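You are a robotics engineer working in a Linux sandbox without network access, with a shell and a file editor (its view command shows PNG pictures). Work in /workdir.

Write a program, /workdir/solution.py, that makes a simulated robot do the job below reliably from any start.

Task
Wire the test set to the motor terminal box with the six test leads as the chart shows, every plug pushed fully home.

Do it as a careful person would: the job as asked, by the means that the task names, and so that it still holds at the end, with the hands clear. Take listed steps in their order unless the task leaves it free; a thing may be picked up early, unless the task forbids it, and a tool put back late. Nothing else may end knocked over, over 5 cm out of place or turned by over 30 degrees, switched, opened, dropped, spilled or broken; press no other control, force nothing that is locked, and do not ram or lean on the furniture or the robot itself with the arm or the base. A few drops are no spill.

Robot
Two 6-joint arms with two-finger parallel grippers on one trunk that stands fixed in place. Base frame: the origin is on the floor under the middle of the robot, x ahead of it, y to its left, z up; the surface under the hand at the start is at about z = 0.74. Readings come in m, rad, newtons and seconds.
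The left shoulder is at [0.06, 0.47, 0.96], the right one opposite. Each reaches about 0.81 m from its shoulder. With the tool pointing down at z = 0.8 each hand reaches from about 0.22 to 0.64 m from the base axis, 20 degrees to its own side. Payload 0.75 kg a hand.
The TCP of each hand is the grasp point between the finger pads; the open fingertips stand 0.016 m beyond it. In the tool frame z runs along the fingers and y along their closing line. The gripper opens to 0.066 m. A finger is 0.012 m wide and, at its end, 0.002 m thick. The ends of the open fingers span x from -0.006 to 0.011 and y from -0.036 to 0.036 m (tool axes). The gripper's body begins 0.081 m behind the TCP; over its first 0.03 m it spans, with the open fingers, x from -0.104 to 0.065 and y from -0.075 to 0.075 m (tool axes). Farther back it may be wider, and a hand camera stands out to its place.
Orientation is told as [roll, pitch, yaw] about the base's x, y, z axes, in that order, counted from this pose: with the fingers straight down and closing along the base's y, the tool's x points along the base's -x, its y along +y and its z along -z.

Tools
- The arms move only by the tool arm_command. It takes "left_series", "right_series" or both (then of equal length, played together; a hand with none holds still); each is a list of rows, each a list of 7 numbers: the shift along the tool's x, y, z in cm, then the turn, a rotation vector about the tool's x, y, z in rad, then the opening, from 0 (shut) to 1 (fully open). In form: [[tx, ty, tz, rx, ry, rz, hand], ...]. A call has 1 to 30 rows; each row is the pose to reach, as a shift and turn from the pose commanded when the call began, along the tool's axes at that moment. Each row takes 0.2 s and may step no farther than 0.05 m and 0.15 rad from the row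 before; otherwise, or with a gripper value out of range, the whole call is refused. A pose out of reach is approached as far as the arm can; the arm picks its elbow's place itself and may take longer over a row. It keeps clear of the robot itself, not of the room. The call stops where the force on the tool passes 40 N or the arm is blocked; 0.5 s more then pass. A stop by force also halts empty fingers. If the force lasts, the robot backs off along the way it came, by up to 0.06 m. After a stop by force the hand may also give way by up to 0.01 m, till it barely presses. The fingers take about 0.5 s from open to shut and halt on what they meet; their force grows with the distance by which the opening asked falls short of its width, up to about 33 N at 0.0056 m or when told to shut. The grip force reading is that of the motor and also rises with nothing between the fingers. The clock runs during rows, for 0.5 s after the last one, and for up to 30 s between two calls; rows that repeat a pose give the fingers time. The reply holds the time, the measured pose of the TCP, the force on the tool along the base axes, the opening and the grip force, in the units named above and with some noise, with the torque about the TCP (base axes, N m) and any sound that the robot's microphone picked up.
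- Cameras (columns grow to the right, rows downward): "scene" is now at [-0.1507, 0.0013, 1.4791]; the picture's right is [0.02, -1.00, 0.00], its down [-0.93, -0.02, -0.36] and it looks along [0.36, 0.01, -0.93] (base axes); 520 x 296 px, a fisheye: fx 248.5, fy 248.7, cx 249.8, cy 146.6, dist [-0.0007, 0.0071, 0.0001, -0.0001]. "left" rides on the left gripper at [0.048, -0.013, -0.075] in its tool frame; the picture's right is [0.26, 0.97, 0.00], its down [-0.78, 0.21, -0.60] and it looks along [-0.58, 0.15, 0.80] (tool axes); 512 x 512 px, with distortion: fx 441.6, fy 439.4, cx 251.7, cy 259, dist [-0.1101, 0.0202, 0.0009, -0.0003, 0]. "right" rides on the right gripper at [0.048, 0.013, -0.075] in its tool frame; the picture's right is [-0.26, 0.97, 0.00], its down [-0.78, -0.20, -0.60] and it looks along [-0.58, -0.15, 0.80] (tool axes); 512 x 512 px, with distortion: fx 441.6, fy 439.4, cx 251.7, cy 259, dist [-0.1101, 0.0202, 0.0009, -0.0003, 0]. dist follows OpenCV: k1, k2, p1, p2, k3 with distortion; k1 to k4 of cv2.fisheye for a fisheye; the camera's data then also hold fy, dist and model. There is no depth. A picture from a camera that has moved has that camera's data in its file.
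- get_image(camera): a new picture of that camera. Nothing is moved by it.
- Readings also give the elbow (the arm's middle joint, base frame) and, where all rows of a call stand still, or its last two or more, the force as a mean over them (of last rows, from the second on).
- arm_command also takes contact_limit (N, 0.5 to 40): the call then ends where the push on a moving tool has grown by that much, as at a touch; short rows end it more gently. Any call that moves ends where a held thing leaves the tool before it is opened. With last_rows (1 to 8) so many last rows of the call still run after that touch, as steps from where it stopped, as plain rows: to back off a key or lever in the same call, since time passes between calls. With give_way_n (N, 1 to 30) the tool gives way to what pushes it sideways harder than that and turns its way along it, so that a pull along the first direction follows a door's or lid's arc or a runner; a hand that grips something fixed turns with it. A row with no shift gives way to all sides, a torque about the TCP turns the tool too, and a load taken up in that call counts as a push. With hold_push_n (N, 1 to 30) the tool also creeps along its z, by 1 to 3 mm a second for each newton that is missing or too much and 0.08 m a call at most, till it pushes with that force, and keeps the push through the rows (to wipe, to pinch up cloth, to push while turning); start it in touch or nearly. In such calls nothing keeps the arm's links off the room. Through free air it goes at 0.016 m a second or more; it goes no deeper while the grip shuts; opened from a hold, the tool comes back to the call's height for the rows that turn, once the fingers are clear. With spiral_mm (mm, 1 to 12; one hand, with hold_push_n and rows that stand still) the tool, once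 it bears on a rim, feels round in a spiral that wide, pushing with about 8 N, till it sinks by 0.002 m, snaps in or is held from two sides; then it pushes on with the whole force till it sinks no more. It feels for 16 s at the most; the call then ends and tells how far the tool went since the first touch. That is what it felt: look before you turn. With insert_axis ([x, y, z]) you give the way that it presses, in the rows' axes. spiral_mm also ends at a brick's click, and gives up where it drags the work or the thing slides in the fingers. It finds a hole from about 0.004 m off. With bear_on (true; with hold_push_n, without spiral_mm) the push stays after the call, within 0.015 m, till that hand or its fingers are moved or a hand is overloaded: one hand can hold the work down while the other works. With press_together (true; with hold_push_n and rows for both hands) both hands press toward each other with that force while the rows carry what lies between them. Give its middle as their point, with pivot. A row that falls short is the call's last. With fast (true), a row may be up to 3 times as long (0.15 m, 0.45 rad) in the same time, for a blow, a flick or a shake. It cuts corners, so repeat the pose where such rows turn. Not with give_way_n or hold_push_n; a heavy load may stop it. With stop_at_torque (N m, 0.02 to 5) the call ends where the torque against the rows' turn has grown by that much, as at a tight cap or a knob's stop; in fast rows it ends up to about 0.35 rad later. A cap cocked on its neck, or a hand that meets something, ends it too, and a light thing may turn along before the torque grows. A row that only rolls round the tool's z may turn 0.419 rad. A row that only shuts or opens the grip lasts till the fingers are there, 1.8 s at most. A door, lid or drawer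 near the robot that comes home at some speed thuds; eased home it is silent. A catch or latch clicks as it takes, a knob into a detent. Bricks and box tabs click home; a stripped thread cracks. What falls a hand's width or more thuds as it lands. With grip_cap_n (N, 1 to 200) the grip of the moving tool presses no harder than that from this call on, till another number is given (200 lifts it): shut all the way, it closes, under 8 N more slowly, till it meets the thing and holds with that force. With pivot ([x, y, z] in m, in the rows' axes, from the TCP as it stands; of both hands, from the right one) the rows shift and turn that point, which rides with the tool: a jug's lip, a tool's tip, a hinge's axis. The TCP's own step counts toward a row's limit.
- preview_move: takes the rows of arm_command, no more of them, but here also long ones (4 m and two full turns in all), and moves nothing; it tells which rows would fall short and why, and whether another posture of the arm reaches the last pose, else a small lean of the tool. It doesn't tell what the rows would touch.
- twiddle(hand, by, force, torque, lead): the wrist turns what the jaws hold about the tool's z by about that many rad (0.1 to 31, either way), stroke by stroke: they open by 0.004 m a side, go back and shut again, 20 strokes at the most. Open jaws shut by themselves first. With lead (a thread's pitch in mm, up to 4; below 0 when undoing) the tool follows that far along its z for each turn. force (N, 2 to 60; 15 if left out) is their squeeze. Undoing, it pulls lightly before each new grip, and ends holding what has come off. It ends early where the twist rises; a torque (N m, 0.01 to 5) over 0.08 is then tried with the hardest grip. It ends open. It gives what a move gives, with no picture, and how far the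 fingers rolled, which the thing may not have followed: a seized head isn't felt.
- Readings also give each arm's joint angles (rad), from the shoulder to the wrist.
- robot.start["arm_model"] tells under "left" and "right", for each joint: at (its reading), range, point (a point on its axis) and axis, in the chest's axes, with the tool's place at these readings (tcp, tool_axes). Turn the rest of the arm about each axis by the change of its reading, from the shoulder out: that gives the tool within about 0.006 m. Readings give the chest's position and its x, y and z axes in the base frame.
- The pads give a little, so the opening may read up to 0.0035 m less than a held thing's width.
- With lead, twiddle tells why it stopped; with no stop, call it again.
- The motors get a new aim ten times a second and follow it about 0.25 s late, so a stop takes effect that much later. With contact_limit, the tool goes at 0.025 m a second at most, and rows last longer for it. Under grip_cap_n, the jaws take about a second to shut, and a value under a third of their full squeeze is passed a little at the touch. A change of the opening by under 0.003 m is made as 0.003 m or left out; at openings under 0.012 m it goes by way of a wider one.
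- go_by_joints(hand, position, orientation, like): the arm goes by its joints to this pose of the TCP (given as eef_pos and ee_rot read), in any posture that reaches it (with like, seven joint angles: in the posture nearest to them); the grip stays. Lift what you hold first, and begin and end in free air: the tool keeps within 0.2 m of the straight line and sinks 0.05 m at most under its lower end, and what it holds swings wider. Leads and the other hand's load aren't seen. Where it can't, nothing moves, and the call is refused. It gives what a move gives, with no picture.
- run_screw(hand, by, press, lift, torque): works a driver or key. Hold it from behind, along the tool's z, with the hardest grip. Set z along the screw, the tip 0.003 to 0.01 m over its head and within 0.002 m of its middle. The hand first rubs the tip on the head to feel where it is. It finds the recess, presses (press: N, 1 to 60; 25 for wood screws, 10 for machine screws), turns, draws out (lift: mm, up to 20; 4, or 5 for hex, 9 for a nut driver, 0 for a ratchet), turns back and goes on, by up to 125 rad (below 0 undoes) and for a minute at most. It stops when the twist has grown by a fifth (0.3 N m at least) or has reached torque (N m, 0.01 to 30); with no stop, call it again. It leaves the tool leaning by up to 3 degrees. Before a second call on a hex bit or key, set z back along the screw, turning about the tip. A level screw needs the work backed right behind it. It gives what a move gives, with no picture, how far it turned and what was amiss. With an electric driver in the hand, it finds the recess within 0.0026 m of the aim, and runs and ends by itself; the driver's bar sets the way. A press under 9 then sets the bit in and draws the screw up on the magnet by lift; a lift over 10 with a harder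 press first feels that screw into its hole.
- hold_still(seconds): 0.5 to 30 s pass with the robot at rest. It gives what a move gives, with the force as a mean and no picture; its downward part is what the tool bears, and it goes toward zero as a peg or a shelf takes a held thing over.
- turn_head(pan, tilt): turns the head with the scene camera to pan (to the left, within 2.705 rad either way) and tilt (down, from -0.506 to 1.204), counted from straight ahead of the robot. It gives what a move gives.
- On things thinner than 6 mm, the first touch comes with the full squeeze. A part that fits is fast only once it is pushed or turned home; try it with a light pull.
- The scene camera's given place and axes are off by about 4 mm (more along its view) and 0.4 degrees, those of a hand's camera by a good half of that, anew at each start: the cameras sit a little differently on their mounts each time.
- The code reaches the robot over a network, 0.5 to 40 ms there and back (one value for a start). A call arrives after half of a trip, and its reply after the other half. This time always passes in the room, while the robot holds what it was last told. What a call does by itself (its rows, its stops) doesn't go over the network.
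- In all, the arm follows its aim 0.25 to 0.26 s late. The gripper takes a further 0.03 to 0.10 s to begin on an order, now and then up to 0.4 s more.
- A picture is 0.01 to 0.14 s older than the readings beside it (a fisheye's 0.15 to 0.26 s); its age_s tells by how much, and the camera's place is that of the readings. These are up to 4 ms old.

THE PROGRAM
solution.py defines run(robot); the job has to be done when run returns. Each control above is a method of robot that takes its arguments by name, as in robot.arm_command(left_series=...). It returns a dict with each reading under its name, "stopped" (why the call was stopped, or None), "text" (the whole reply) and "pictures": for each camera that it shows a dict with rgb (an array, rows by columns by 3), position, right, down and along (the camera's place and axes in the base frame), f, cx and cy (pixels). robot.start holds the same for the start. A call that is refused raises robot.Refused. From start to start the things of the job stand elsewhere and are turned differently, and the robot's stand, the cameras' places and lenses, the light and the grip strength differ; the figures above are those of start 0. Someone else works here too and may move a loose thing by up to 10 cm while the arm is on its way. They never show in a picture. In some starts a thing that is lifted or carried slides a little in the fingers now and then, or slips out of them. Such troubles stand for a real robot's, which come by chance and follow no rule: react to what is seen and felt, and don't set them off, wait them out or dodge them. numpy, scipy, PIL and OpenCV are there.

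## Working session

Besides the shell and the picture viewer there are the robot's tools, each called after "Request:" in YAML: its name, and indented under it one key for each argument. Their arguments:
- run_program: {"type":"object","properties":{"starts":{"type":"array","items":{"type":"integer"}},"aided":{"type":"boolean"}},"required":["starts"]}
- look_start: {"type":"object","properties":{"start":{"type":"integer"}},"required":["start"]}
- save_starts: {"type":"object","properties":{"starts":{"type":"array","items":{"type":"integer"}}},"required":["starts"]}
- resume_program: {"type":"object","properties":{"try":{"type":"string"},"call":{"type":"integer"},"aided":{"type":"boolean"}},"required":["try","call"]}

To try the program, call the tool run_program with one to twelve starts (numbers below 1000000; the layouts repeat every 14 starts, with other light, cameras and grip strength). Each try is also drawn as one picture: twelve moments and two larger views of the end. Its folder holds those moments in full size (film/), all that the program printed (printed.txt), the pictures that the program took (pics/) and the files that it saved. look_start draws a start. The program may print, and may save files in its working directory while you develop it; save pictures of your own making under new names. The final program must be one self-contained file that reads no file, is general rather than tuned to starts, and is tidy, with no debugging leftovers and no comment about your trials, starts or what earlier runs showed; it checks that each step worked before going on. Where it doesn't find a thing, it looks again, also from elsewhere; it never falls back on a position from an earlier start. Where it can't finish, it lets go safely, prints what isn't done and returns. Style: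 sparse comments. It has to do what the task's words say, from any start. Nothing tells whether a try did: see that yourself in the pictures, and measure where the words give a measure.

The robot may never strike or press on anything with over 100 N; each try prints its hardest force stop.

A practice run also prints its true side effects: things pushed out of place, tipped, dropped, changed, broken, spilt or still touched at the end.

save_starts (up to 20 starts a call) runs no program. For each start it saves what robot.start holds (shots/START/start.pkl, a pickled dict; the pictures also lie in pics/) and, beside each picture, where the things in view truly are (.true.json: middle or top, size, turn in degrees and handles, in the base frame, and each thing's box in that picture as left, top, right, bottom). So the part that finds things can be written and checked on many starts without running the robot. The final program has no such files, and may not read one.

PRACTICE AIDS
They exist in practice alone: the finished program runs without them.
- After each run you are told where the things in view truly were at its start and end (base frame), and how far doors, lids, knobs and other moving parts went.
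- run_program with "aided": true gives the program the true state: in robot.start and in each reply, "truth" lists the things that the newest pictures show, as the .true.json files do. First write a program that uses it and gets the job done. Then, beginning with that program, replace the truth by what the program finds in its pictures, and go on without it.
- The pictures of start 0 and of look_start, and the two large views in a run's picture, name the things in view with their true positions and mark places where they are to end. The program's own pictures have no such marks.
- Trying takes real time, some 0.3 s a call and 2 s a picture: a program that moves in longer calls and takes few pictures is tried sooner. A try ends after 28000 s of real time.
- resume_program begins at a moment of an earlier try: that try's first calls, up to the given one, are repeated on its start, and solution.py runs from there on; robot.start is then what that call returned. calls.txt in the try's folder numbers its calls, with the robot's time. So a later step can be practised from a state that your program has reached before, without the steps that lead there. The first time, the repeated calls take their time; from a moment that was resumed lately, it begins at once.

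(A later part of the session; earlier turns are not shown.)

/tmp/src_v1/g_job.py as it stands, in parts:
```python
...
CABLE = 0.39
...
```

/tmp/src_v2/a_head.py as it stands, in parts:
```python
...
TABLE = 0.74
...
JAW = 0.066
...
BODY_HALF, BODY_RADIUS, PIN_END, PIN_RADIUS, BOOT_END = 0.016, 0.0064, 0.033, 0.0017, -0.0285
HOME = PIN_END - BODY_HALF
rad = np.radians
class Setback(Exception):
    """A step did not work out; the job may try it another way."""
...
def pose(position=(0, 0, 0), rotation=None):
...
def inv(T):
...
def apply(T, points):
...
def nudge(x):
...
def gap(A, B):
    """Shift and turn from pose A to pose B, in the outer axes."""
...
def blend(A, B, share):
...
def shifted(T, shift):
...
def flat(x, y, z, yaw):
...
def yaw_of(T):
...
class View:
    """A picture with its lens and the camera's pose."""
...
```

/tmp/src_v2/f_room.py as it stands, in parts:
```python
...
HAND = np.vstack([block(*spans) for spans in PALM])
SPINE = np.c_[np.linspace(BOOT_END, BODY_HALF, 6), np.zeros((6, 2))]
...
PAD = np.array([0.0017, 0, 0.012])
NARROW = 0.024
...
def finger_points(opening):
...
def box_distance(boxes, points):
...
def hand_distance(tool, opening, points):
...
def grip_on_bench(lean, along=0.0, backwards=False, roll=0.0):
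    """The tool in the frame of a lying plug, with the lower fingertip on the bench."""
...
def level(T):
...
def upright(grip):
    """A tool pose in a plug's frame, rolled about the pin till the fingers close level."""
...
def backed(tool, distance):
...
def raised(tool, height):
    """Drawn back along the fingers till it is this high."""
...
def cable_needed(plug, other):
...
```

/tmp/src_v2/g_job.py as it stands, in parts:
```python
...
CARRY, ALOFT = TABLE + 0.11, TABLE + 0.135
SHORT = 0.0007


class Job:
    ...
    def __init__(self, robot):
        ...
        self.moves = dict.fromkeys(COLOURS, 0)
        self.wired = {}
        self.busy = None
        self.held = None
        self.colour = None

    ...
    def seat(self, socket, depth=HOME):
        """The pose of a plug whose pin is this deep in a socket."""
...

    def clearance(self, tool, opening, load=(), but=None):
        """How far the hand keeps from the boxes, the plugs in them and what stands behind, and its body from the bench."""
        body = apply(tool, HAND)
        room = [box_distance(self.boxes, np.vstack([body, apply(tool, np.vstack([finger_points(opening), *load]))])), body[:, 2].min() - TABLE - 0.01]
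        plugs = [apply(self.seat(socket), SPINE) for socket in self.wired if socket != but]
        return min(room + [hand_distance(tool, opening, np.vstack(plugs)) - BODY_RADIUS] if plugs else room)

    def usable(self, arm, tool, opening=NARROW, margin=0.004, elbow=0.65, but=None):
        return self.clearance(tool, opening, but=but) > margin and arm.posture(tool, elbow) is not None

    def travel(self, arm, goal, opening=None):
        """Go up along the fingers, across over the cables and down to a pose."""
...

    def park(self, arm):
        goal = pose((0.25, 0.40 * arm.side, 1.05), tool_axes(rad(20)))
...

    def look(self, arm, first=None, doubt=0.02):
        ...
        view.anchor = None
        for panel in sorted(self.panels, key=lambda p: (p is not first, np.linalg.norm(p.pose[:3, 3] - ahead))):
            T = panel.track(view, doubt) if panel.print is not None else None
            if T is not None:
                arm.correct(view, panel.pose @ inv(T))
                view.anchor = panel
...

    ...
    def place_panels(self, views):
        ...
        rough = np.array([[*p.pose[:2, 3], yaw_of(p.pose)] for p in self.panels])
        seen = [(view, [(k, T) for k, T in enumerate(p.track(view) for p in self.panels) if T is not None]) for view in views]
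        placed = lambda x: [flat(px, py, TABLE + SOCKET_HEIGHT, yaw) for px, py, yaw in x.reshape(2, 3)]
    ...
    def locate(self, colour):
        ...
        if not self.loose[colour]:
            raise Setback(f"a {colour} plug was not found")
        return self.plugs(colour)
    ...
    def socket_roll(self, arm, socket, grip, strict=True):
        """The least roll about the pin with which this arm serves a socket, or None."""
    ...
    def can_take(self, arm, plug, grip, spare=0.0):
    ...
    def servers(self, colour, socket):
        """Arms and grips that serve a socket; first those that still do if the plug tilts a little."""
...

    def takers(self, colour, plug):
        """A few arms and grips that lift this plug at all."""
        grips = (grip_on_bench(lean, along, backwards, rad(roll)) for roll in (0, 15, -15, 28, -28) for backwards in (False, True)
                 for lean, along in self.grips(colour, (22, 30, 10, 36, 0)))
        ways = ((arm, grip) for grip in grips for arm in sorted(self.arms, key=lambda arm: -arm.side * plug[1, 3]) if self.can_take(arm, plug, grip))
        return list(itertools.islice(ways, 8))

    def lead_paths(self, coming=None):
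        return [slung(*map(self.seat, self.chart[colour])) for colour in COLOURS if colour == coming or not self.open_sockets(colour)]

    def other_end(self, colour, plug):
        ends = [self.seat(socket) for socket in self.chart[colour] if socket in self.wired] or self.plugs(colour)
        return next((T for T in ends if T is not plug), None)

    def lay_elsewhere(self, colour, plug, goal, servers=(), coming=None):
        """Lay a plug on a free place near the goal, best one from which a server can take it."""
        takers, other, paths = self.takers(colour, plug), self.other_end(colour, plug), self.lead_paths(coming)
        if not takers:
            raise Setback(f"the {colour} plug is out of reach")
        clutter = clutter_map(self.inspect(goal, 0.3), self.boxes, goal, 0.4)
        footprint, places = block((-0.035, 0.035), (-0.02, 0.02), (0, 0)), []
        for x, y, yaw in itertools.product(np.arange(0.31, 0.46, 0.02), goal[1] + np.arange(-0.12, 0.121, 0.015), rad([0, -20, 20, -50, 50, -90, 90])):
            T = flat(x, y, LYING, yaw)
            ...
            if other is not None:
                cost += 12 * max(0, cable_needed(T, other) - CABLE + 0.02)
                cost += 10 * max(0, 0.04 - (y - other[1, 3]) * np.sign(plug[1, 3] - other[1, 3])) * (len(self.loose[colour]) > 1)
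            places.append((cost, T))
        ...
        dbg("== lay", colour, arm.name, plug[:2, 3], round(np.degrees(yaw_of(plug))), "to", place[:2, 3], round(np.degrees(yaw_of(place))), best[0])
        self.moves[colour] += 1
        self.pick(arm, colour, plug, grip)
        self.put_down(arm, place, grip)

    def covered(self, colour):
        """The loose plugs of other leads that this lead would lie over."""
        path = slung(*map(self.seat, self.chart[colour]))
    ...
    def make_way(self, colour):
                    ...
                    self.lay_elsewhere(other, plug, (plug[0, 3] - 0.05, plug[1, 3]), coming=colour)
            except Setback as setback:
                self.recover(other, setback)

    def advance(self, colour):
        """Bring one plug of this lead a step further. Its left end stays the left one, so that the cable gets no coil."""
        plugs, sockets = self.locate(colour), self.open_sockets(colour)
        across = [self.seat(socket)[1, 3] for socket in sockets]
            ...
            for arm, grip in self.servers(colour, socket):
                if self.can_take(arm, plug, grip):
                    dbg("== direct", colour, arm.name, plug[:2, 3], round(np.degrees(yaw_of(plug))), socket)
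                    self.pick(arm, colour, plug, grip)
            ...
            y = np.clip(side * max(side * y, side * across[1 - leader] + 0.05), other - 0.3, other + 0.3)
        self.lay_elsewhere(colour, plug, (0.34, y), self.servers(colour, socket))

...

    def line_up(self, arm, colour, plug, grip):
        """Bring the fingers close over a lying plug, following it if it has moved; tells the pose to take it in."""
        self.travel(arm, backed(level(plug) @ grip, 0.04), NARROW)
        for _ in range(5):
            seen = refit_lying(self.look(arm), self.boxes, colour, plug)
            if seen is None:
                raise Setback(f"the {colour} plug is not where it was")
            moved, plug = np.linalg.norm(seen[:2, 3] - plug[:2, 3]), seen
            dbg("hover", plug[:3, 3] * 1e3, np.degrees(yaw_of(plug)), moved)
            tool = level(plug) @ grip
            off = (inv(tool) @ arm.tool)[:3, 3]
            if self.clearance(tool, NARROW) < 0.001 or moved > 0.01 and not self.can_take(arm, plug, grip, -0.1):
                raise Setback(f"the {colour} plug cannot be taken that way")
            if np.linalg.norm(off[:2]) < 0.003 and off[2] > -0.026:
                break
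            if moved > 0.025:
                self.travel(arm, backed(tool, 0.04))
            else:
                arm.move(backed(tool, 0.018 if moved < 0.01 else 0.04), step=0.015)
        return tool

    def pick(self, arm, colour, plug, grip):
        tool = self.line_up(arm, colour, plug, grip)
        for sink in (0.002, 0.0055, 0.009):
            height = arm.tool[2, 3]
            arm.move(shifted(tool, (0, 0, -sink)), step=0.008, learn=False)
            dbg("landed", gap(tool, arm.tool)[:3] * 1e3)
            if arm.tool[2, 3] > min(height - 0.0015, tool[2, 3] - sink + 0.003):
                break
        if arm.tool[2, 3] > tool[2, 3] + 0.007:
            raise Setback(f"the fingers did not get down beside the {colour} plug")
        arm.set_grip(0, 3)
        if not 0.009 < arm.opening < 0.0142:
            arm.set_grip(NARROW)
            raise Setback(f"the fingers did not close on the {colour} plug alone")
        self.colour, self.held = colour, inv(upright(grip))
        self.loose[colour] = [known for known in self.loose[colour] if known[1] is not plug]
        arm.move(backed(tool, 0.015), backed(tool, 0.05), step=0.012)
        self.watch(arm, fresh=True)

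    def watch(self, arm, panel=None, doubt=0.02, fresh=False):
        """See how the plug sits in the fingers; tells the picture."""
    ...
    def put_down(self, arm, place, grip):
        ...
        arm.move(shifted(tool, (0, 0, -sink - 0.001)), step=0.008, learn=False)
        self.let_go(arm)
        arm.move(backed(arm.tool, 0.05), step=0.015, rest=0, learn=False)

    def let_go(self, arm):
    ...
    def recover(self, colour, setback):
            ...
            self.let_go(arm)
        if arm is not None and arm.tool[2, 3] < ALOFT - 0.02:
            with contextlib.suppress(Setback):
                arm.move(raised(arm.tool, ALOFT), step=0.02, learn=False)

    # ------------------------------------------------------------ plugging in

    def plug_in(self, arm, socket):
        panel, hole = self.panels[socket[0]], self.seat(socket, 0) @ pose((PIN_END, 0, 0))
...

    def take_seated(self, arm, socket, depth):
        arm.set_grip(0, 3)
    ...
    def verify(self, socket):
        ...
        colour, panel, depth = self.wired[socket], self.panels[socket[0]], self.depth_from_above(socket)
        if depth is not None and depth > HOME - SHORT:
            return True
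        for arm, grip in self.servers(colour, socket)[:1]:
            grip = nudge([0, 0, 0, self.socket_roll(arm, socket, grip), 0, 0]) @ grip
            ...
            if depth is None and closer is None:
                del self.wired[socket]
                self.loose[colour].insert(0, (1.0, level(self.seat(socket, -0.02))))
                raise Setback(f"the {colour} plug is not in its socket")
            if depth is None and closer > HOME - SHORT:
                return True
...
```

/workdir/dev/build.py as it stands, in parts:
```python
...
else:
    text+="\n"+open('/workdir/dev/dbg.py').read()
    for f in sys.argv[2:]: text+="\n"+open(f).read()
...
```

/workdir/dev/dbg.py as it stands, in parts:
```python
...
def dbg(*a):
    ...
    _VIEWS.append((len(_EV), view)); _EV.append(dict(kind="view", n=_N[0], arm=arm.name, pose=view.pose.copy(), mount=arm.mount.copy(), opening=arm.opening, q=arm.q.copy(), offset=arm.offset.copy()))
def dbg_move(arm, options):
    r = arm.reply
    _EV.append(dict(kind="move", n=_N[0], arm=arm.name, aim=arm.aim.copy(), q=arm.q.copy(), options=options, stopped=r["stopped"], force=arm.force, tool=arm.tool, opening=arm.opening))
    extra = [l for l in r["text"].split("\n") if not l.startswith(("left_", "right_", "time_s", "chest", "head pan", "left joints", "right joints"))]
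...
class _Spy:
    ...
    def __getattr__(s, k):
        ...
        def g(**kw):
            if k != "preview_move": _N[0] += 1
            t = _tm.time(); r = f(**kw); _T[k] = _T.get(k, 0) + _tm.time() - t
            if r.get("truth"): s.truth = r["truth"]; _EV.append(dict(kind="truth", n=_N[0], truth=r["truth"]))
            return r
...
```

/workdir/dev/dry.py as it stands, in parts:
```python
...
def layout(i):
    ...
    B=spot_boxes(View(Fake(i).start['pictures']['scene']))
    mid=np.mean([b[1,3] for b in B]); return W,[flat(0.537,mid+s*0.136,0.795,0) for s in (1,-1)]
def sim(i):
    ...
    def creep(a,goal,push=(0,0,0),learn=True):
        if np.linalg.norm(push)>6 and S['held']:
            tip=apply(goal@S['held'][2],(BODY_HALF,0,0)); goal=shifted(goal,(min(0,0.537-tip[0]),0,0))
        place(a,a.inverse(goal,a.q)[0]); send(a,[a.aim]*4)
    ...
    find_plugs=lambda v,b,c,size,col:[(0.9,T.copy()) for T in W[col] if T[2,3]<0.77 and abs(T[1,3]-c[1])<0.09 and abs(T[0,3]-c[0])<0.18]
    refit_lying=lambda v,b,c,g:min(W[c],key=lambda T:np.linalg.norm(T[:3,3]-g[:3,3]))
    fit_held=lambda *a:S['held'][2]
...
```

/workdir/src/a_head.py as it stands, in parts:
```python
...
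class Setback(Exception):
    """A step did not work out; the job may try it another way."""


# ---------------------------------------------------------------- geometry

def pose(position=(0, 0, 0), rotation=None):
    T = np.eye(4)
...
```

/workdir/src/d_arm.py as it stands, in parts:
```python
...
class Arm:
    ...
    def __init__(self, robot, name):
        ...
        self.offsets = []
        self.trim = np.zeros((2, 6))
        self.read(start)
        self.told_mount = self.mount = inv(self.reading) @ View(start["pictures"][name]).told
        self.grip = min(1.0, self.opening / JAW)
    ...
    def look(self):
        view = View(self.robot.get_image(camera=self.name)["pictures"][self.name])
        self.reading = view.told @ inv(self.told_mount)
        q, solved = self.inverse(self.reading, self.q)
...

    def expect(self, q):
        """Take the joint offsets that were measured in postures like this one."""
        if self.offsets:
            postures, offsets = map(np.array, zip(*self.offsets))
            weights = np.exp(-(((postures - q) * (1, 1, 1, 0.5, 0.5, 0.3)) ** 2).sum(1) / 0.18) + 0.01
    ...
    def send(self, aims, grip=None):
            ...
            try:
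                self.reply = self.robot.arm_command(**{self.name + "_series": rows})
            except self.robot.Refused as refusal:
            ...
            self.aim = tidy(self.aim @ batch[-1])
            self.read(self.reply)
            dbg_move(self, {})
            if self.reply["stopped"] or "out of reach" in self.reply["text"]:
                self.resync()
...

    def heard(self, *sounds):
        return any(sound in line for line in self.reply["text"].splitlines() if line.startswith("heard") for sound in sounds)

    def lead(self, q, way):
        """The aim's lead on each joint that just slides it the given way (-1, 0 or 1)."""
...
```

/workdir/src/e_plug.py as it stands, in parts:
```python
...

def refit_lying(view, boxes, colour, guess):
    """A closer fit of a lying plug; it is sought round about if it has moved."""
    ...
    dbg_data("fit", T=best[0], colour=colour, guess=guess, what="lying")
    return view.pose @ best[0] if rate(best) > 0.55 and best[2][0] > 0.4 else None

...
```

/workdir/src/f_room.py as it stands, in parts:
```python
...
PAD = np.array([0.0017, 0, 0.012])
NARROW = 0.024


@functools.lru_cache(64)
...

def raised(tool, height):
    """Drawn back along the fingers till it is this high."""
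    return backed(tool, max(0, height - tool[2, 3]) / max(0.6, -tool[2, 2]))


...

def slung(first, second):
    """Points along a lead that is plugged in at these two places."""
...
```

```bash
cd /workdir && cat > /tmp/edit1.py <<'E'
import re
def sub(path, old, new, count=1):
    s=open(path).read()
    assert s.count(old)==count, (path, old[:60], s.count(old))
    open(path,'w').write(s.replace(old,new))
def between(path, first, last, new):
    s=open(path).read()
    a=s.index(first); b=s.index(last,a)
    open(path,'w').write(s[:a]+new+s[b:])
E
cat > /tmp/e2.py <<'E'
exec(open('/tmp/edit1.py').read())
A,D,E_,F,G=(f'/workdir/src/{n}.py' for n in ('a_head','d_arm','e_plug','f_room','g_job'))
sub(A,'''    """A step did not work out; the job may try it another way."""
''','''    """A step did not work out; the job may try it another way."""


class Impasse(Setback):
    """Trying again at once would not help."""
''')
# arm: snaps
sub(D,'''        self.trim = np.zeros((2, 6))
        self.read(start)''','''        self.trim = np.zeros((2, 6))
        self.snapped = False
        self.read(start)''')
sub(D,'''        view = View(self.robot.get_image(camera=self.name)["pictures"][self.name])
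''','''        reply = self.robot.get_image(camera=self.name)
        self.listen(reply)
        view = View(reply["pictures"][self.name])
''')
sub(D,'''                self.reply = self.robot.arm_command(**{self.name + "_series": rows})''','''                reply = self.robot.arm_command(**{self.name + "_series": rows})''')
sub(D,'''            self.read(self.reply)
            dbg_move(self, {})
            if self.reply["stopped"] or "out of reach" in self.reply["text"]:''','''            self.read(reply)
            self.listen(reply)
            dbg_move(self, reply)
            if reply["stopped"] or "out of reach" in reply["text"]:''')
between(D,'    def heard(self','    def lead(self','''    def listen(self, reply):
        self.snapped |= any(line.startswith("heard") and "snap" in line for line in reply["text"].splitlines())

''')
sub('/workdir/dev/dbg.py','''def dbg_move(arm, options):
    r = arm.reply
''','''def dbg_move(arm, r):
    options = {}
''')
# plugs
sub(E_,'def refit_lying(view, boxes, colour, guess):','def refit_lying(view, boxes, colour, guess, least):')
sub(E_,'''    return view.pose @ best[0] if rate(best) > 0.55 and best[2][0] > 0.4 else None''','''    T = view.pose @ best[0]
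    return shifted(T, (0, 0, max(0, LYING - 0.003 - T[2, 3]))) if rate(best) > least and best[2][0] > 0.4 else None''')
# room
sub(F,'''NARROW = 0.024
''','''NARROW = 0.024
BEAM_FRONT, BEAM_TOP = 0.192, 0.842
''')
sub(F,'''def raised(tool, height):
    """Drawn back along the fingers till it is this high."""
    return backed(tool, max(0, height - tool[2, 3]) / max(0.6, -tool[2, 2]))
''','''def lifted(tool, height, back=0.0):
    """At least this high, and so much nearer to the robot."""
    return shifted(tool, (-back, 0, max(0, height - tool[2, 3])))
''')
sub(F,'''def slung(first''','''def hairpin(plug, other):
    """How sharply the cable has to turn round behind this plug, from 0 to 4."""
    way = apply(inv(plug), apply(other, SPINE[0])) - SPINE[0]
    return (1 + way[0] / np.linalg.norm(way)) ** 2 * np.clip((cable_needed(plug, other) - 0.2) / 0.15, 0, 1)


def slung(first''')
# job
sub(G,'''SHORT = 0.0007
''','''SHORT = 0.0015
''')
sub(G,'''        self.wired = {}
''','''        self.wired = {}
        self.snapped = set()
''')
between(G,'    def clearance(self','    def usable(','''    def clearance(self, tool, opening, load=(), but=None):
        """How far the hand keeps from the boxes, their plugs, what stands behind and the robot's beam, and its body from the bench."""
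        points = apply(tool, np.vstack([HAND, finger_points(opening), *load]))
        room = [box_distance(self.boxes, points), points[:len(HAND), 2].min() - TABLE - 0.01,
                np.maximum(points[:, 0] - BEAM_FRONT, points[:, 2] - BEAM_TOP).min()]
        plugs = [apply(self.seat(socket), SPINE) for socket in self.wired if socket != but]
        return min(room + [hand_distance(tool, opening, np.vstack(plugs)) - BODY_RADIUS] if plugs else room)

''')
between(G,'    def travel(self','    def park(','''    def ascent(self, arm, low, height, opening, load=()):
        """Two stops from a pose up to this height, as far along the fingers as there is room."""
        full = max(0, height - low[2, 3]) / max(0.6, -low[2, 2])
        least, ways = min(0.01, self.clearance(low, opening, load) - 0.002), []
        for along, back in ((full, 0), (0.04, 0), (0, 0), (0.02, 0.04), (0, 0.06)):
            first = backed(low, min(along, full))
            top = lifted(first, height, min(back, full))
            steps = (blend(A, B, share) for A, B in ((low, first), (first, top)) for share in (0.25, 0.5, 0.75, 1))
            fault = 2 * any(self.clearance(T, opening, load) < least for T in steps) + any(arm.posture(T, 0.45) is None for T in (first, top))
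            ways.append((fault, [first, top]))
            if not fault:
                break
        return min(ways, key=lambda way: way[0])[1]

    def rise(self, arm):
        if arm.tool[2, 3] < ALOFT - 0.015:
            arm.move(*self.ascent(arm, arm.tool, ALOFT, arm.opening), step=0.025, rest=0, learn=False)

    def travel(self, arm, goal, opening=None):
        """Go up, across over the cables and down to a pose."""
        if self.busy not in (None, arm):
            self.park(self.busy)
        self.busy = arm
        if opening and opening > arm.opening + 0.01:
            self.rise(arm)
        arm.expect(goal)
        floor, load, step = (ALOFT, (), 0.04) if self.held is None else (CARRY, [apply(self.held, PIN[-16::4])], 0.025)
        start, width = arm.tool, opening or arm.opening
        least = min(0.01, *(self.clearance(T, width, load) - 0.003 for T in (start, goal)))
        up, down = (self.ascent(arm, T, floor, width, load) for T in (start, goal))
        for more, back in ((0, 0), (0, 0.03), (0.03, 0.05), (0.06, 0), (0.06, 0.08), (0.12, 0.03), (0.12, 0.12)):
            stops = [*up, *(lifted(way[1], floor + more, back) for way in (up, down)), *down[::-1], goal]
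            stops = [T for T, last in zip(stops, [start] + stops) if not np.allclose(T, last)] or [goal]
            path = arm.route(stops, 0.02)
            if path and min(self.clearance(arm.forward(q)[0], width, load) for q in path) >= least:
                return arm.move(*stops, grip=opening and min(1.0, opening / JAW), step=step)
        raise Setback(f"no clear way to {goal[:3, 3].round(2)}")

''')
between(G,'        for panel in sorted(self.panels, key=lambda p: (p is not first','                arm.correct(view','''        tries = [(first, doubt)] if first and doubt < 0.02 else []
        tries += [(panel, 0.02 if arm.offsets else 0.06) for panel in sorted(self.panels, key=lambda p: (p is not first, np.linalg.norm(p.pose[:3, 3] - ahead)))]
        for panel, doubt in tries:
            T = panel.track(view, doubt)
            if T is not None:
''')
sub(G,'p.track(view) for p','p.track(view, 0.06) for p')
sub(D,'''    def expect(self, q):
        """Take the joint offsets that were measured in postures like this one."""
        if self.offsets:
''','''    def expect(self, tool):
        """Take the joint offsets that were measured in postures like this pose's."""
        q = self.posture(tool, 0.35)
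        if self.offsets and q is not None:
''')
sub(G,'''            raise Setback(f"a {colour} plug was not found")''','''            raise Impasse(f"a {colour} plug was not found")''')
between(G,'    def takers(self','    def lead_paths(','''    def takers(self, colour, plug):
        """A few arms and grips that lift this plug at all: by its body or, where that keeps failing, by its tail."""
        leans = (22, 30, 10, 36, 0)
        body = self.grips(colour, leans)
        tail = [(rad(lean), along) for along in np.roll([-0.025, -0.038, -0.05], -(self.misses[colour] // 4)) for lean in leans]
        for places in (tail, body) if self.stuck(colour) else (body, tail):
            grips = (grip_on_bench(lean, along, backwards, rad(roll))
                     for roll in (0, 15, -15, 28, -28) for backwards in (False, True) for lean, along in places)
            ways = ((arm, grip) for grip in grips for arm in sorted(self.arms, key=lambda arm: -arm.side * plug[1, 3]) if self.can_take(arm, plug, grip))
            ways = list(itertools.islice(ways, 8))
            if ways:
                return ways
        raise Impasse(f"the {colour} plug is out of reach")

    def stuck(self, colour):
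        return self.misses[colour] % 4 == 3

''')
sub(G,'''        if not takers:
            raise Setback(f"the {colour} plug is out of reach")
''','')
sub(G,'np.arange(0.31, 0.46, 0.02)','np.arange(0.33, 0.46, 0.02)')
sub(G,'rad([0, -20, 20, -50, 50, -90, 90])','rad([0, -20, 20, -40, 40, -60, 60, -90, 90])')
sub(G,'''cable_needed(T, other) - CABLE + 0.02)
''','''cable_needed(T, other) - CABLE + 0.02) + 0.2 * hairpin(T, other)
''')
sub(G,'''        self.put_down(arm, place, grip)

    def covered''','''        self.put_down(arm, place, grip)
        self.misses[colour] = 0

    def covered''')
sub(G,'''                if self.can_take(arm, plug, grip):
                    dbg("== direct"''','''                if not self.stuck(colour) and self.can_take(arm, plug, grip):
                    dbg("== direct"''')
sub(G,'''        self.lay_elsewhere(colour, plug, (0.34, y), self.servers(colour, socket))''','''        self.lay_elsewhere(colour, plug, (0.35, y), self.servers(colour, socket))''')
between(G,'    def line_up(self','    def watch(self','''    def line_up(self, arm, colour, plug, grip):
        """Bring the fingers close over a lying plug, following it if it has moved; tells the pose to take it in."""
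        self.travel(arm, backed(level(plug) @ grip, 0.04), NARROW)
        for look in range(5):
            seen = refit_lying(self.look(arm), self.boxes, colour, plug, 0.65 if look else 0.5)
            if seen is None and not look and not self.misses[colour]:
                raise Setback(f"the {colour} plug is not where it was")
            moved, plug = (0, plug) if seen is None else (np.linalg.norm(seen[:2, 3] - plug[:2, 3]), seen)
            dbg("hover", plug[:3, 3] * 1e3, np.degrees(yaw_of(plug)), moved)
            tool = level(plug) @ grip
            off = (inv(tool) @ arm.tool)[:3, 3]
            if self.clearance(tool, NARROW) < 0 or moved > 0.01 and not self.can_take(arm, plug, grip, -0.1):
                raise Setback(f"the {colour} plug cannot be taken that way")
            if np.linalg.norm(off[:2]) < 0.003 and off[2] > -0.026:
                break
            if moved > 0.025:
                self.travel(arm, backed(tool, 0.04))
            else:
                arm.move(backed(tool, 0.018 if moved < 0.01 else 0.04), step=0.015)
        return tool

    def pick(self, arm, colour, plug, grip):
        """After a miss the fingers come down a little aside, to get past a cable that lies close."""
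        aside, by_tail = (0, 0.004, -0.004, 0)[self.misses[colour] % 4], apply(grip, PAD)[0] < -BODY_HALF
        tool = self.line_up(arm, colour, plug, pose((0, aside, 0)) @ grip)
        for sink in (0.002, 0.0055, 0.009):
            height = arm.tool[2, 3]
            arm.move(shifted(tool, (0, 0, -sink)), step=0.008, learn=False)
            dbg("landed", gap(tool, arm.tool)[:3] * 1e3)
            if arm.tool[2, 3] > min(height - 0.0015, tool[2, 3] - sink + 0.003):
                break
        if arm.tool[2, 3] > tool[2, 3] + 0.007:
            raise Setback(f"the fingers did not get down beside the {colour} plug")
        arm.creep(arm.tool, learn=False)
        arm.set_grip(0, 3)
        if not (0.001 if by_tail else 0.009) < arm.opening < 0.0142:
            arm.set_grip(NARROW)
            raise Setback(f"the fingers did not close on the {colour} plug alone")
        self.colour, self.held = colour, inv(upright(grip))
        self.loose[colour] = [known for known in self.loose[colour] if known[1] is not plug]
        arm.move(backed(tool, 0.015), self.ascent(arm, tool, tool[2, 3] + 0.045, arm.opening)[1], step=0.012)
        if not by_tail:
            self.watch(arm, fresh=True)

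''')
sub(G,'''        self.let_go(arm)
        arm.move(backed(arm.tool, 0.05), step=0.015, rest=0, learn=False)
''','''        self.let_go(arm)
        arm.move(*self.ascent(arm, arm.tool, TABLE + 0.065, 0.05), grip=0.05 / JAW, step=0.012, rest=0, learn=False)
''')
sub(G,'''        if arm is not None and arm.tool[2, 3] < ALOFT - 0.02:
            with contextlib.suppress(Setback):
                arm.move(raised(arm.tool, ALOFT), step=0.02, learn=False)
''','''        if arm is not None:
            with contextlib.suppress(Setback):
                self.rise(arm)
''')
between(G,'    def plug_in(self','    def take_seated(','''    def lined_up(self, arm, socket, depth):
        """The tool pose that has the held plug's pin this deep in a socket."""
        grip = upright(inv(self.held))
        roll = self.socket_roll(arm, socket, grip, False)
        if roll is None:
            raise Setback(f"the {self.colour} plug sits askew in the fingers")
        return self.seat(socket, depth) @ nudge([0, 0, 0, roll, 0, 0]) @ grip

    def pin_tip(self, arm, socket, doubt=0.004):
        """Where the held pin's tip is, counted from the mouth of a socket; None if the panel is not made out."""
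        panel = self.panels[socket[0]]
        view = self.watch(arm, panel, doubt)
        tip = apply(inv(self.seat(socket, PIN_END)) @ view.pose @ inv(arm.mount) @ self.held, (PIN_END, 0, 0))
        dbg("tip", tip * 1e3, arm.force, view.anchor is panel)
        return tip if view.anchor is panel else None

    def enter(self, arm, socket, aside):
        """Steer the pin into its socket by sight, and the last bit by feel; tells whether it is in."""
        def step(place, push=(0, 0, 0), learn=True):
            arm.creep(pose(apply(mouth, place) - axes @ apply(self.held, (PIN_END, 0, 0)), axes), mouth[:3, :3] @ push, learn)
            return self.pin_tip(arm, socket)

        arm.move(self.lined_up(arm, socket, -0.026), step=0.012)
        at = self.pin_tip(arm, socket, 0.01)
        mouth, axes = self.seat(socket, PIN_END), self.lined_up(arm, socket, 0)[:3, :3]
        for depth in (-0.018, -0.011, -0.005, -0.001):
            at = None if at is None else step(aside + (depth, 0, 0))
        for tries in range(8):
            if at is None or at[0] > 0.0035 or np.linalg.norm((aside - at)[1:]) > 0.005:
                break
            miss = (aside - at) * (0, 1, 1)
            beyond = miss * min(1, 0.0004 * tries / (np.linalg.norm(miss) + 1e-6))
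            at = step(aside + beyond + (at[0] + 0.002, 0, 0), 800 * beyond + (1.5 + 0.4 * tries, 0, 0), False)
        return at is not None and at[0] > 0.0035 and np.linalg.norm(at[1:]) < 0.0025

    def plug_in(self, arm, socket):
        self.travel(arm, shifted(self.lined_up(arm, socket, -0.045), (0, 0, 0.012)))
        for rise in (0.03, 0.06, None):
            if self.pin_tip(arm, socket, 0.02) is not None:
                break
            if rise is None:
                raise Setback("the panel is hidden")
            arm.move(shifted(self.lined_up(arm, socket, -0.045 - rise), (0, 0, rise)), step=0.02)
        for aside in 0.0013 * np.array([(0, 0, 0), (0, 0, 1), (0, 0, -1), (0, 1, 0), (0, -1, 0)]):
            if self.enter(arm, socket, aside):
                self.misses[self.colour] = 0
                return self.seat_fully(arm, socket)
        raise Setback(f"the {self.colour} plug did not find its socket")

    def push_home(self, arm, socket):
        """Push straight, ever harder, till the plug snaps in."""
        seat, arm.snapped = self.seat(socket, 0), False
        for force in (7, 13, 18, 22, 25, 28, 31, 34):
            depth = (inv(seat) @ arm.tool @ self.held)[0, 3]
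            if arm.snapped or depth > HOME + 0.003:
                break
            stopped = arm.creep(shifted(arm.tool, seat[:3, 0] * np.clip(HOME - depth, 0, 0.003)), seat[:3, 0] * force, learn=False)
            self.look(arm, self.panels[socket[0]], 0.004)
            dbg("push", force, (inv(seat) @ arm.tool @ self.held)[0, 3] * 1e3, arm.force)
            if stopped:
                break
        arm.creep(arm.tool, learn=False)
        if arm.snapped:
            self.snapped.add(socket)

    def is_home(self, socket, depth):
        return socket in self.snapped and depth is not None and depth > HOME - SHORT

    def seat_fully(self, arm, socket):
        """Push the held plug home and let go. One that sticks is taken afresh, which frees it of side loads."""
        for left in range(1 if socket in self.snapped else 3, -1, -1):
            self.push_home(arm, socket)
            arm.set_grip(NARROW)
            self.held, self.wired[socket] = None, self.colour
            depth = seated_depth(self.look(arm, self.panels[socket[0]]), self.colour, self.seat(socket))
            dbg("== seated", self.colour, socket, socket in self.snapped, depth)
            if depth is None or self.is_home(socket, depth) or not left:
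                break
            self.take_seated(arm, socket, depth)
        arm.move(backed(arm.tool, 0.05), step=0.015, rest=0, learn=False)
        if depth is None:
            self.verify(socket)

''')
sub(G,'''        if depth is not None and depth > HOME - SHORT:
            return True
        for arm''','''        if self.is_home(socket, depth):
            return True
        for arm''')
sub(G,'''                del self.wired[socket]
''','''                del self.wired[socket]
                self.snapped.discard(socket)
''')
sub(G,'''            if depth is None and closer > HOME - SHORT:''','''            if depth is None and self.is_home(socket, closer):''')
sub(G,'''                except Setback as setback:
                    self.recover(colour, setback)

    def wire''','''                except Setback as setback:
                    self.recover(colour, setback)
                    if isinstance(setback, Impasse):
                        break

    def wire''')
E
python /tmp/e2.py && grep -n "raised\|\.reply" src/*.py dev/dbg.py; sed -n '/def park/,/def find_boxes/p' src/g_job.py
```

```text
    def park(self, arm):
        goal = pose((0.25, 0.40 * arm.side, 1.05), tool_axes(rad(20)))
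        if arm.tool[2, 3] < ALOFT + 0.05:
            self.busy = arm
            self.travel(arm, shifted(goal, (0.03, -0.08 * arm.side, -0.07)), JAW)
        arm.move(goal, grip=1)
        if self.busy is arm:
            self.busy = None

    def look(self, arm, first=None, doubt=0.02):
        """A hand picture; where a panel shows, it also tells where the hand truly is."""
        view = arm.look()
        ahead = apply(view.pose, (0, 0, 0.15))
        view.anchor = None
        tries = [(first, doubt)] if first and doubt < 0.02 else []
        tries += [(panel, 0.02 if arm.offsets else 0.06) for panel in sorted(self.panels, key=lambda p: (p is not first, np.linalg.norm(p.pose[:3, 3] - ahead)))]
        for panel, doubt in tries:
            T = panel.track(view, doubt)
            if T is not None:
                arm.correct(view, panel.pose @ inv(T))
                view.anchor = panel
                break
        return view

    # ------------------------------------------------------------ the boxes and the chart

    def find_boxes(self):
```

```bash
cd /workdir && python - <<'E'
exec(open('/tmp/edit1.py').read())
sub('dev/dbg.py','''            if k != "preview_move": _N[0] += 1
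''','''            if k != "preview_move": _N[0] += 1
            if _N[0] > globals().get("CAP", 1600): raise RuntimeError("call cap")
''')
sub('src/g_job.py','(0, 0.004, -0.004, 0)[','(0, 0.0035, -0.0035, 0)[')
E
cat > dev/t29.py <<'E'
exec(open('/workdir/dev/runlib.py').read())
import re,time
from multiprocessing import Pool
def one(s):
    R=Run(f'012_start{s}'); out=[];hs=[]
    for e in R.ev:
        if e['kind']=='fit' and e['what']=='seat' and e['n']<1250:
            v=R.view(e['n']); t=time.time(); d=seated_depth(v,e['colour'],v.pose@e['prior'])
            out.append((s,e['n'],e['colour'],round(1e3*(HOME+(inv(e['prior'])@e['T'])[0,3]),1),None if d is None else round(d*1e3,1),time.time()-t))
        if e['kind']=='fit' and e['what']=='held' and e['fresh']:
            v=R.view(e['n']); _LOG.clear(); t=time.time(); H=fit_held(v,v.mount,v.opening,e['colour'],v.mount@e['prior'],True)
            hs.append((s,e['n'],e['colour'],v.opening,H is None,_LOG[-1][4:],round(time.time()-t,1)))
    return out,hs
with Pool(2) as p: r=p.map(one,range(6))
o=sum((x[0] for x in r),[]); h=sum((x[1] for x in r),[])
print(len(o),'time',np.mean([x[5] for x in o]))
print([x[:5] for x in o if x[4] is None or abs(x[4]-x[3])>0.5 or abs(x[4]-17.1)>1.0])
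print(len(h))
for x in h:
    if x[3]>0.0122 or x[4]: print(*x)
E
python dev/t29.py
```

```text
multiprocessing.pool.RemoteTraceback: 
"""
Traceback (most recent call last):
  File "/workdir/dev/t29.py", line 10, in one
    if e['kind']=='fit' and e['what']=='held' and e['fresh']:
                                                  ~^^^^^^^^^
KeyError: 'fresh'
"""

The above exception was the direct cause of the following exception:

Traceback (most recent call last):
  File "/workdir/dev/t29.py", line 14, in <module>
    with Pool(2) as p: r=p.map(one,range(6))
                         ~~~~~^^^^^^^^^^^^^^
KeyError: 'fresh'
```

```bash
cd /workdir && python - <<'E'
s=open('dev/t29.py').read()
s=s.replace("out=[];hs=[]\n","out=[];hs=[];fresh=False\n").replace("""        if e['kind']=='fit' and e['what']=='held' and e['fresh']:
""","""        if e['kind']=='fit' and e['what']=='lying': fresh=True
        if e['kind']=='fit' and e['what']=='held' and fresh:
            fresh=False
""")
open('dev/t29.py','w').write(s)
E
python dev/t29.py
```

```text
213 time 0.05531085041207327
[(0, 733, 'white', np.float64(14.0), np.float64(14.1)), (0, 792, 'white', np.float64(8.6), None), (0, 796, 'white', np.float64(21.8), None), (0, 798, 'white', np.float64(3.9), None), (0, 800, 'white', np.float64(18.7), None), (0, 802, 'white', np.float64(14.1), None), (1, 409, 'white', np.float64(8.0), np.float64(8.0)), (1, 809, 'yellow', np.float64(15.1), np.float64(15.1)), (1, 951, 'blue', np.float64(18.5), np.float64(18.5)), (2, 395, 'yellow', np.float64(14.8), np.float64(14.8)), (2, 415, 'yellow', np.float64(15.0), np.float64(15.0)), (2, 842, 'green', np.float64(14.0), np.float64(14.0)), (3, 228, 'black', np.float64(11.3), np.float64(8.8)), (3, 463, 'white', np.float64(14.3), np.float64(14.3)), (3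, 1065, 'white', np.float64(16.0), np.float64(16.0)), (3, 1101, 'yellow', np.float64(16.0), np.float64(16.0)), (3, 1105, 'yellow', np.float64(15.9), np.float64(15.9)), (3, 1133, 'white', np.float64(14.8), np.float64(14.8)), (3, 1135, 'white', np.float64(14.8), np.float64(14.8)), (3, 1137, 'white', np.float64(14.7), np.float64(14.7)), (3, 1139, 'white', np.float64(15.4), np.float64(15.6)), (3, 1157, 'white', np.float64(18.7), np.float64(18.7)), (3, 1175, 'white', np.float64(14.9), np.float64(14.9)), (3, 1183, 'black', np.float64(15.9), np.float64(15.9)), (3, 1189, 'black', np.float64(15.5), np.float64(15.5)), (3, 1235, 'white', np.float64(14.8), np.float64(14.8)), (4, 716, 'blue', np.float64(12.1), np.float64(12.1)), (5, 544, 'white', np.float64(14.4), np.float64(17.2)), (5, 558, 'white', np.float64(15.7), np.float64(15.7)), (5, 673, 'white', np.float64(5.8), np.float64(5.8)), (5, 689, 'white', np.float64(15.1), np.float64(15.1))]
137
0 199 white 0.0125 False held [  -1.    -0.2    1.8 -169.8   30.7    3.3] [0.9 0.9 1. ] [0.7 1.  1. ] 0.1
0 344 yellow 0.0125 False held [   1.2    0.2    0.1 -131.6    9.    15.9] [1. 1. 1.] [0.7 1.  1. ] 0.1
0 410 yellow 0.0129 False held [   2.9    0.1   -0.7 -238.    20.7  -11.2] [1.  0.8 1. ] [0.7 1.  1. ] 0.2
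0 427 yellow 0.0121 True held [ -2.1   1.    3.3   2.5 -47.9 115.5] [0.2838 0.2667 0.5161] [0.6 0.7 1. ] 0.5
0 457 yellow 0.0117 True held [ -4.6   2.    2.5  14.6 -58.7 -12.8] [0.1343 0.375  0.8333] [0.6 1.  1. ] 0.4
0 913 green 0.0125 False held [  4.9  -0.4   3.4 108.8 154.9  16.6] [0.8 0.  1. ] [0.6 0.  1. ] 1.6
0 1072 blue 0.0125 False held [  7.5   0.3  -2.2 132.3  30.1 -10.7] [1. 1. 1.] [0.6 1.  1. ] 0.1
0 2436 white 0.0129 False held [   0.5    0.2    1.6 -296.5   21.8   -0. ] [1.  1.  0.9] [0.7 1.  1. ] 0.2
0 2461 white 0.0129 False held [  2.5   0.2   1.1 266.2  13.9   1. ] [0.9 1.  0.9] [0.7 1.  1. ] 1.6
1 500 white 0.0127 False held [  4.9   0.3   1.3 209.2  15.7  -1.5] [1.  0.9 1. ] [0.6 1.  1. ] 0.1
1 623 yellow 0.013 False held [  3.   -0.6   3.9 247.8 233.7  37.9] [1. 1. 1.] [0.6 1.  1. ] 0.1
1 774 yellow 0.0139 False held [  5.2  -0.3   1.3 766.4  36.6 -24.2] [1.  0.7 1. ] [0.6 1.  1. ] 0.1
1 924 blue 0.0127 False held [  3.1   0.1  -0.1 194.7  14.9   0.8] [1. 1. 1.] [0.7 1.  1. ] 0.1
2 604 blue 0.0126 False held [ -1.3   0.1  -0.3  33.4 -25.2 -26.7] [1. 1. 1.] [0.7 1.  1. ] 0.1
2 694 blue 0.0126 False held [   1.4    0.7    3.4 -141.6  103.5  -30.5] [1. 0. 1.] [0.6 0.  1. ] 0.2
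3 430 white 0.0134 False held [   3.8    0.     1.5 -440.    23.1   -2.9] [1. 1. 1.] [0.7 1.  1. ] 0.8
3 496 yellow 0.0127 False held [   0.9   -0.1    0.6 -220.3   11.2   -1.2] [1.  0.9 1. ] [0.7 1.  1. ] 0.1
3 567 yellow 0.0123 False held [  2.    0.1   0.5  44.5 -67.6  -7. ] [1. 1. 1.] [0.7 1.  1. ] 0.0
3 875 blue 0.0125 False held [  2.1  -0.1   0.5 144.7  11.3   2.4] [1. 1. 1.] [0.7 1.  1. ] 0.1
3 980 green 0.0127 False held [  -0.8   -0.1    0.  -222.4    3.4   14.9] [1. 1. 1.] [0.7 1.  1. ] 0.1
3 1006 green 0.0133 False held [   4.4    0.     0.7 -386.8   16.1   -3.4] [1.  0.9 1. ] [0.7 1.  1. ] 0.6
4 551 white 0.0133 False held [   4.5    0.5    1.9 -371.8  205.6   33.4] [0.7407 0.4615 0.3913] [0.8 1.  1. ] 1.6
4 689 blue 0.0133 False held [  5.   -0.2  -1.3  42.3  -8.7 -30.4] [1.  0.8 1. ] [0.6 1.  1. ] 0.6
5 204 yellow 0.0131 False held [  1.8   0.1   2.3 323.4 119.5   2. ] [1. 1. 1.] [0.6 1.  1. ] 0.4
5 515 white 0.0139 False held [  2.8  -0.2   1.8 781.7  24.   12.5] [0.8 1.  0.6] [0.7 1.  1. ] 1.5
5 617 white 0.0139 False held [   4.4   -0.1    2.2 -763.1  -23.7  -27.5] [0.9 1.  1. ] [0.7 1.  1. ] 0.6
5 638 white 0.0133 False held [   4.3   -0.1   -0.6 -424.1   70.9   20.9] [0.9365 0.8333 0.9   ] [0.7 1.  1. ] 1.0
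5 772 yellow 0.0139 False held [  4.4   0.1   1.1 794.8  -0.2   8.9] [1. 1. 1.] [0.7 1.  1. ] 0.6
5 792 yellow 0.013 False held [  1.3  -0.7   4.5 246.8 136.7  40.4] [0.9 0.  1. ] [0.6 0.  1. ] 0.1
5 931 blue 0.0124 False held [  5.7   0.2   0.8 128.5  22.7 -14.6] [1.  0.5 1. ] [0.6 1.  1. ] 0.1
5 1038 green 0.0133 False held [  -1.7    0.1    0.6 -385.2   17.6    2. ] [1. 1. 1.] [0.7 1.  1. ] 1.0
```

```bash
cd /workdir && python - <<'E'
exec(open('/tmp/edit1.py').read())
P='dev/dry.py'
sub(P,"refit_lying=lambda v,b,c,g:","refit_lying=lambda v,b,c,g,l:")
sub(P,"        if np.linalg.norm(push)>6 and S['held']:\n","        if np.linalg.norm(push)>17: a.snapped=True\n        if np.linalg.norm(push)>6 and S['held']:\n")
sub(P,"    mid=np.mean([b[1,3] for b in B]);","    mid=np.mean([b[1,3] for b in B]) if B else 0.0;")
E
timeout 550 python dev/dry.py 2>&1 | tail -20
```

```text
0 mid 0.00 sim 869s cpu 14s: red yel BLA BLA whi whi RED RED yel YEL YEL whi WHI WHI gre GRE gre GRE blu BLU blu BLU <== home 12>
1 mid -0.00 sim 827s cpu 14s: whi bla RED RED yel BLA BLA yel YEL YEL whi WHI WHI gre GRE gre GRE blu BLU blu BLU <== home 12>
2 mid -0.00 sim 851s cpu 18s: whi whi RED RED yel BLA BLA yel YEL YEL whi WHI WHI blu BLU blu BLU gre gre GRE gre GRE <== home 12>
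3 mid -0.05 sim 796s cpu 12s: bla RED red RED yel BLA BLA whi WHI WHI yel YEL YEL blu BLU BLU gre gre GRE GRE <== home 12>
4 mid -0.10 sim 957s cpu 38s: YEL yel YEL gre gre BLA BLA GRE GRE red RED RED whi whi whi whi WHI whi WHI blu blu blu BLU blu BLU <== home 12>
5 mid 0.00 sim 737s cpu 9s: RED RED yel BLA BLA yel whi WHI WHI yel YEL YEL blu BLU BLU gre GRE GRE <== home 12>
6 mid 0.00 sim 755s cpu 15s: red BLA BLA RED red RED whi WHI WHI yel YEL YEL gre <!! drag green 0.02499> GRE GRE blu BLU BLU <== home 12>
7 mid -0.05 sim 771s cpu 17s: whi RED RED yel BLA BLA yel YEL YEL whi WHI WHI blu BLU BLU gre GRE gre GRE <== home 12>
8 mid -0.05 sim 707s cpu 13s: bla RED RED BLA BLA WHI WHI yel YEL YEL blu BLU BLU gre GRE GRE <!! setback the green plug sits askew in the fingers> GRE <== home 12>
9 mid -0.09 sim 834s cpu 12s: yel whi whi RED RED yel gre BLA BLA YEL yel YEL gre whi WHI WHI GRE <!! drag green 0.015> GRE blu BLU BLU <== home 12>
10 mid 0.05 sim 915s cpu 23s: red yel BLA BLA whi RED RED whi yel YEL YEL whi WHI WHI gre gre GRE gre GRE blu BLU blu BLU <== home 12>
11 mid 0.00 sim 903s cpu 24s: whi RED RED yel YEL YEL BLA BLA blu BLU BLU whi <!! drag white 0.04767> <!! setback the white plug is out of reach> whi gre gre GRE gre GRE <== home 10> WHI <!! drag white 0.1647> <!! setback the white plug is out of reach> <== home 11> <!! setback the white plug is out of reach> <== home 11> <!! setback the white plug is out of reach> <== home 11>
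12 mid 0.00 sim 830s cpu 26s: BLA BLA whi RED RED whi WHI WHI yel YEL YEL blu BLU blu BLU gre gre gre GRE gre GRE <== home 12>
13 mid 0.11 sim 827s cpu 14s: yel gre BLA BLA whi gre GRE GRE whi yel YEL YEL whi RED RED WHI whi WHI blu BLU BLU <== home 12>
```

```bash
cd /workdir && sed -i "s/print('\\\\n'.join(L\[:45\]))/print('\\\\n'.join(L[:60]))/" dev/dry.py && python dev/dry.py 11 2>&1 | tail -32 | cut -c1-150; python - <<'E'
exec(open('/workdir/dev/dry.py').read().split("def sim")[0])
W,B=layout(11)
for c in W: print(c,[(T[:2,3].round(3).tolist(),round(np.degrees(yaw_of(T)))) for T in W[c]])
print([b[:3,3] for b in B])
E
```

```text
11 mid 0.00 sim 903s cpu 24s: whi RED RED yel YEL YEL BLA BLA blu BLU BLU whi <!! drag white 0.04767> <!! setback the white plug is out of reach> whi 
== lay white left [0.5591 0.254 ] -36 to [0.45  0.254] -20 0.2989
== direct red left [0.4356 0.0605] 10 (0, 0)
== direct red right [ 0.4446 -0.0052] 8 (1, 1)
== lay yellow right [ 0.4837 -0.1591] -13 to [0.35 0.02] 20 0.2174
== direct yellow right [ 0.4745 -0.2274] -4 (1, 0)
== direct yellow left [0.35 0.02] 20 (0, 1)
== direct black right [ 0.4453 -0.1084] -25 (0, 5)
== direct black right [ 0.4117 -0.1993] -42 (1, 4)
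== lay blue left [0.4186 0.242 ] 7 to [0.35 0.01] -20 0.1643
== direct blue left [0.4106 0.31  ] 7 (0, 2)
== direct blue right [0.35 0.01] -20 (1, 3)
== lay white left [0.45  0.254] -20 to [0.35  0.008] -40 1.147
!! drag white 0.04767
!! setback the white plug is out of reach
== lay white left [0.35  0.008] -40 to [0.33  0.023] -40 0.5435
== lay green right [ 0.5554 -0.3992] -26 to [ 0.35   -0.1606] 40 1.043
== lay green right [ 0.35   -0.1606] 40 to [ 0.37   -0.1756] 40 1.131
== direct green right [ 0.5261 -0.4606] -26 (1, 2)
== lay green right [ 0.37   -0.1756] 40 to [0.35 0.02] 20 0.228
== direct green left [0.35 0.02] 20 (0, 3)
== home 10
== direct white right [0.33  0.023] -40 (1, 5)
!! drag white 0.1647
!! setback the white plug is out of reach
== home 11
!! setback the white plug is out of reach
== home 11
!! setback the white plug is out of reach
== home 11
red [([0.436, 0.061], 10), ([0.445, -0.005], 8)]
yellow [([0.484, -0.159], -13), ([0.475, -0.227], -4)]
green [([0.555, -0.399], -26), ([0.526, -0.461], -26)]
blue [([0.411, 0.31], 7), ([0.419, 0.242], 7)]
white [([0.6, 0.308], -36), ([0.559, 0.254], -36)]
black [([0.445, -0.108], -25), ([0.412, -0.199], -42)]
[array([0.537, 0.136, 0.795]), array([ 0.537, -0.136,  0.795])]
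```

```bash
cd /workdir && python - <<'E'
exec(open('/tmp/edit1.py').read())
G='src/g_job.py'
sub(G,"""        self.moves[colour] += 1
        self.pick(""","""        self.pick(""")
sub(G,"""        self.lay_elsewhere(colour, plug, (0.35, y), self.servers(colour, socket))
""","""        for other in plugs:
            beside_box = other is not plug and other[0, 3] > 0.5
            if beside_box and not self.misses[colour] and cable_needed(flat(0.35, y, LYING, 0), other) > CABLE - 0.02:
                return self.lay_elsewhere(colour, other, (0.4, other[1, 3]))
        self.lay_elsewhere(colour, plug, (0.35, y), self.servers(colour, socket))
        self.moves[colour] += 1
""")
E
timeout 550 python dev/dry.py 2>&1 | tail -20; python dev/build.py dev
```

```text
0 mid 0.00 sim 866s cpu 15s: red yel BLA BLA whi whi RED RED yel YEL YEL whi WHI WHI gre gre GRE GRE blu blu BLU BLU <== home 12>
1 mid -0.00 sim 830s cpu 17s: whi bla RED RED yel BLA BLA yel YEL YEL whi WHI WHI gre gre GRE GRE blu BLU blu BLU <== home 12>
2 mid -0.00 sim 900s cpu 20s: whi whi RED RED yel BLA BLA yel YEL YEL whi WHI WHI blu blu BLU blu BLU gre gre gre GRE gre GRE <== home 12>
3 mid -0.05 sim 822s cpu 13s: bla RED red RED yel BLA BLA whi WHI WHI yel YEL YEL blu blu BLU BLU gre gre GRE GRE <== home 12>
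4 mid -0.10 sim 946s cpu 38s: YEL yel YEL gre gre BLA BLA GRE GRE red RED RED whi whi whi whi WHI whi WHI blu blu blu BLU blu BLU <== home 12>
5 mid 0.00 sim 737s cpu 11s: RED RED yel BLA BLA yel whi WHI WHI yel YEL YEL blu BLU BLU gre GRE GRE <== home 12>
6 mid 0.00 sim 780s cpu 13s: red BLA BLA RED red RED whi WHI WHI yel YEL YEL gre gre GRE GRE blu BLU BLU <== home 12>
7 mid -0.05 sim 858s cpu 17s: whi RED RED yel BLA BLA yel YEL YEL whi whi WHI WHI blu blu BLU BLU gre gre GRE gre GRE <== home 12>
8 mid -0.05 sim 707s cpu 11s: bla RED RED BLA BLA WHI WHI yel YEL YEL blu BLU BLU gre GRE GRE <!! setback the green plug sits askew in the fingers> GRE <== home 12>
9 mid -0.09 sim 869s cpu 12s: yel whi whi RED RED yel gre BLA BLA yel YEL YEL gre whi WHI WHI gre GRE GRE blu BLU BLU <== home 12>
10 mid 0.05 sim 909s cpu 17s: red yel BLA BLA whi RED RED whi yel YEL YEL whi WHI WHI gre gre GRE GRE blu blu BLU blu BLU <== home 12>
11 mid 0.00 sim 865s cpu 23s: whi RED RED yel YEL YEL BLA BLA blu BLU BLU whi whi WHI WHI gre gre gre gre GRE gre GRE <== home 12>
12 mid 0.00 sim 827s cpu 22s: BLA BLA whi RED RED whi WHI WHI yel YEL YEL blu blu BLU BLU gre gre gre GRE gre GRE <== home 12>
13 mid 0.11 sim 831s cpu 13s: yel gre BLA BLA whi gre GRE GRE whi yel YEL YEL whi RED RED whi WHI WHI blu BLU BLU <== home 12>
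1785 lines
```

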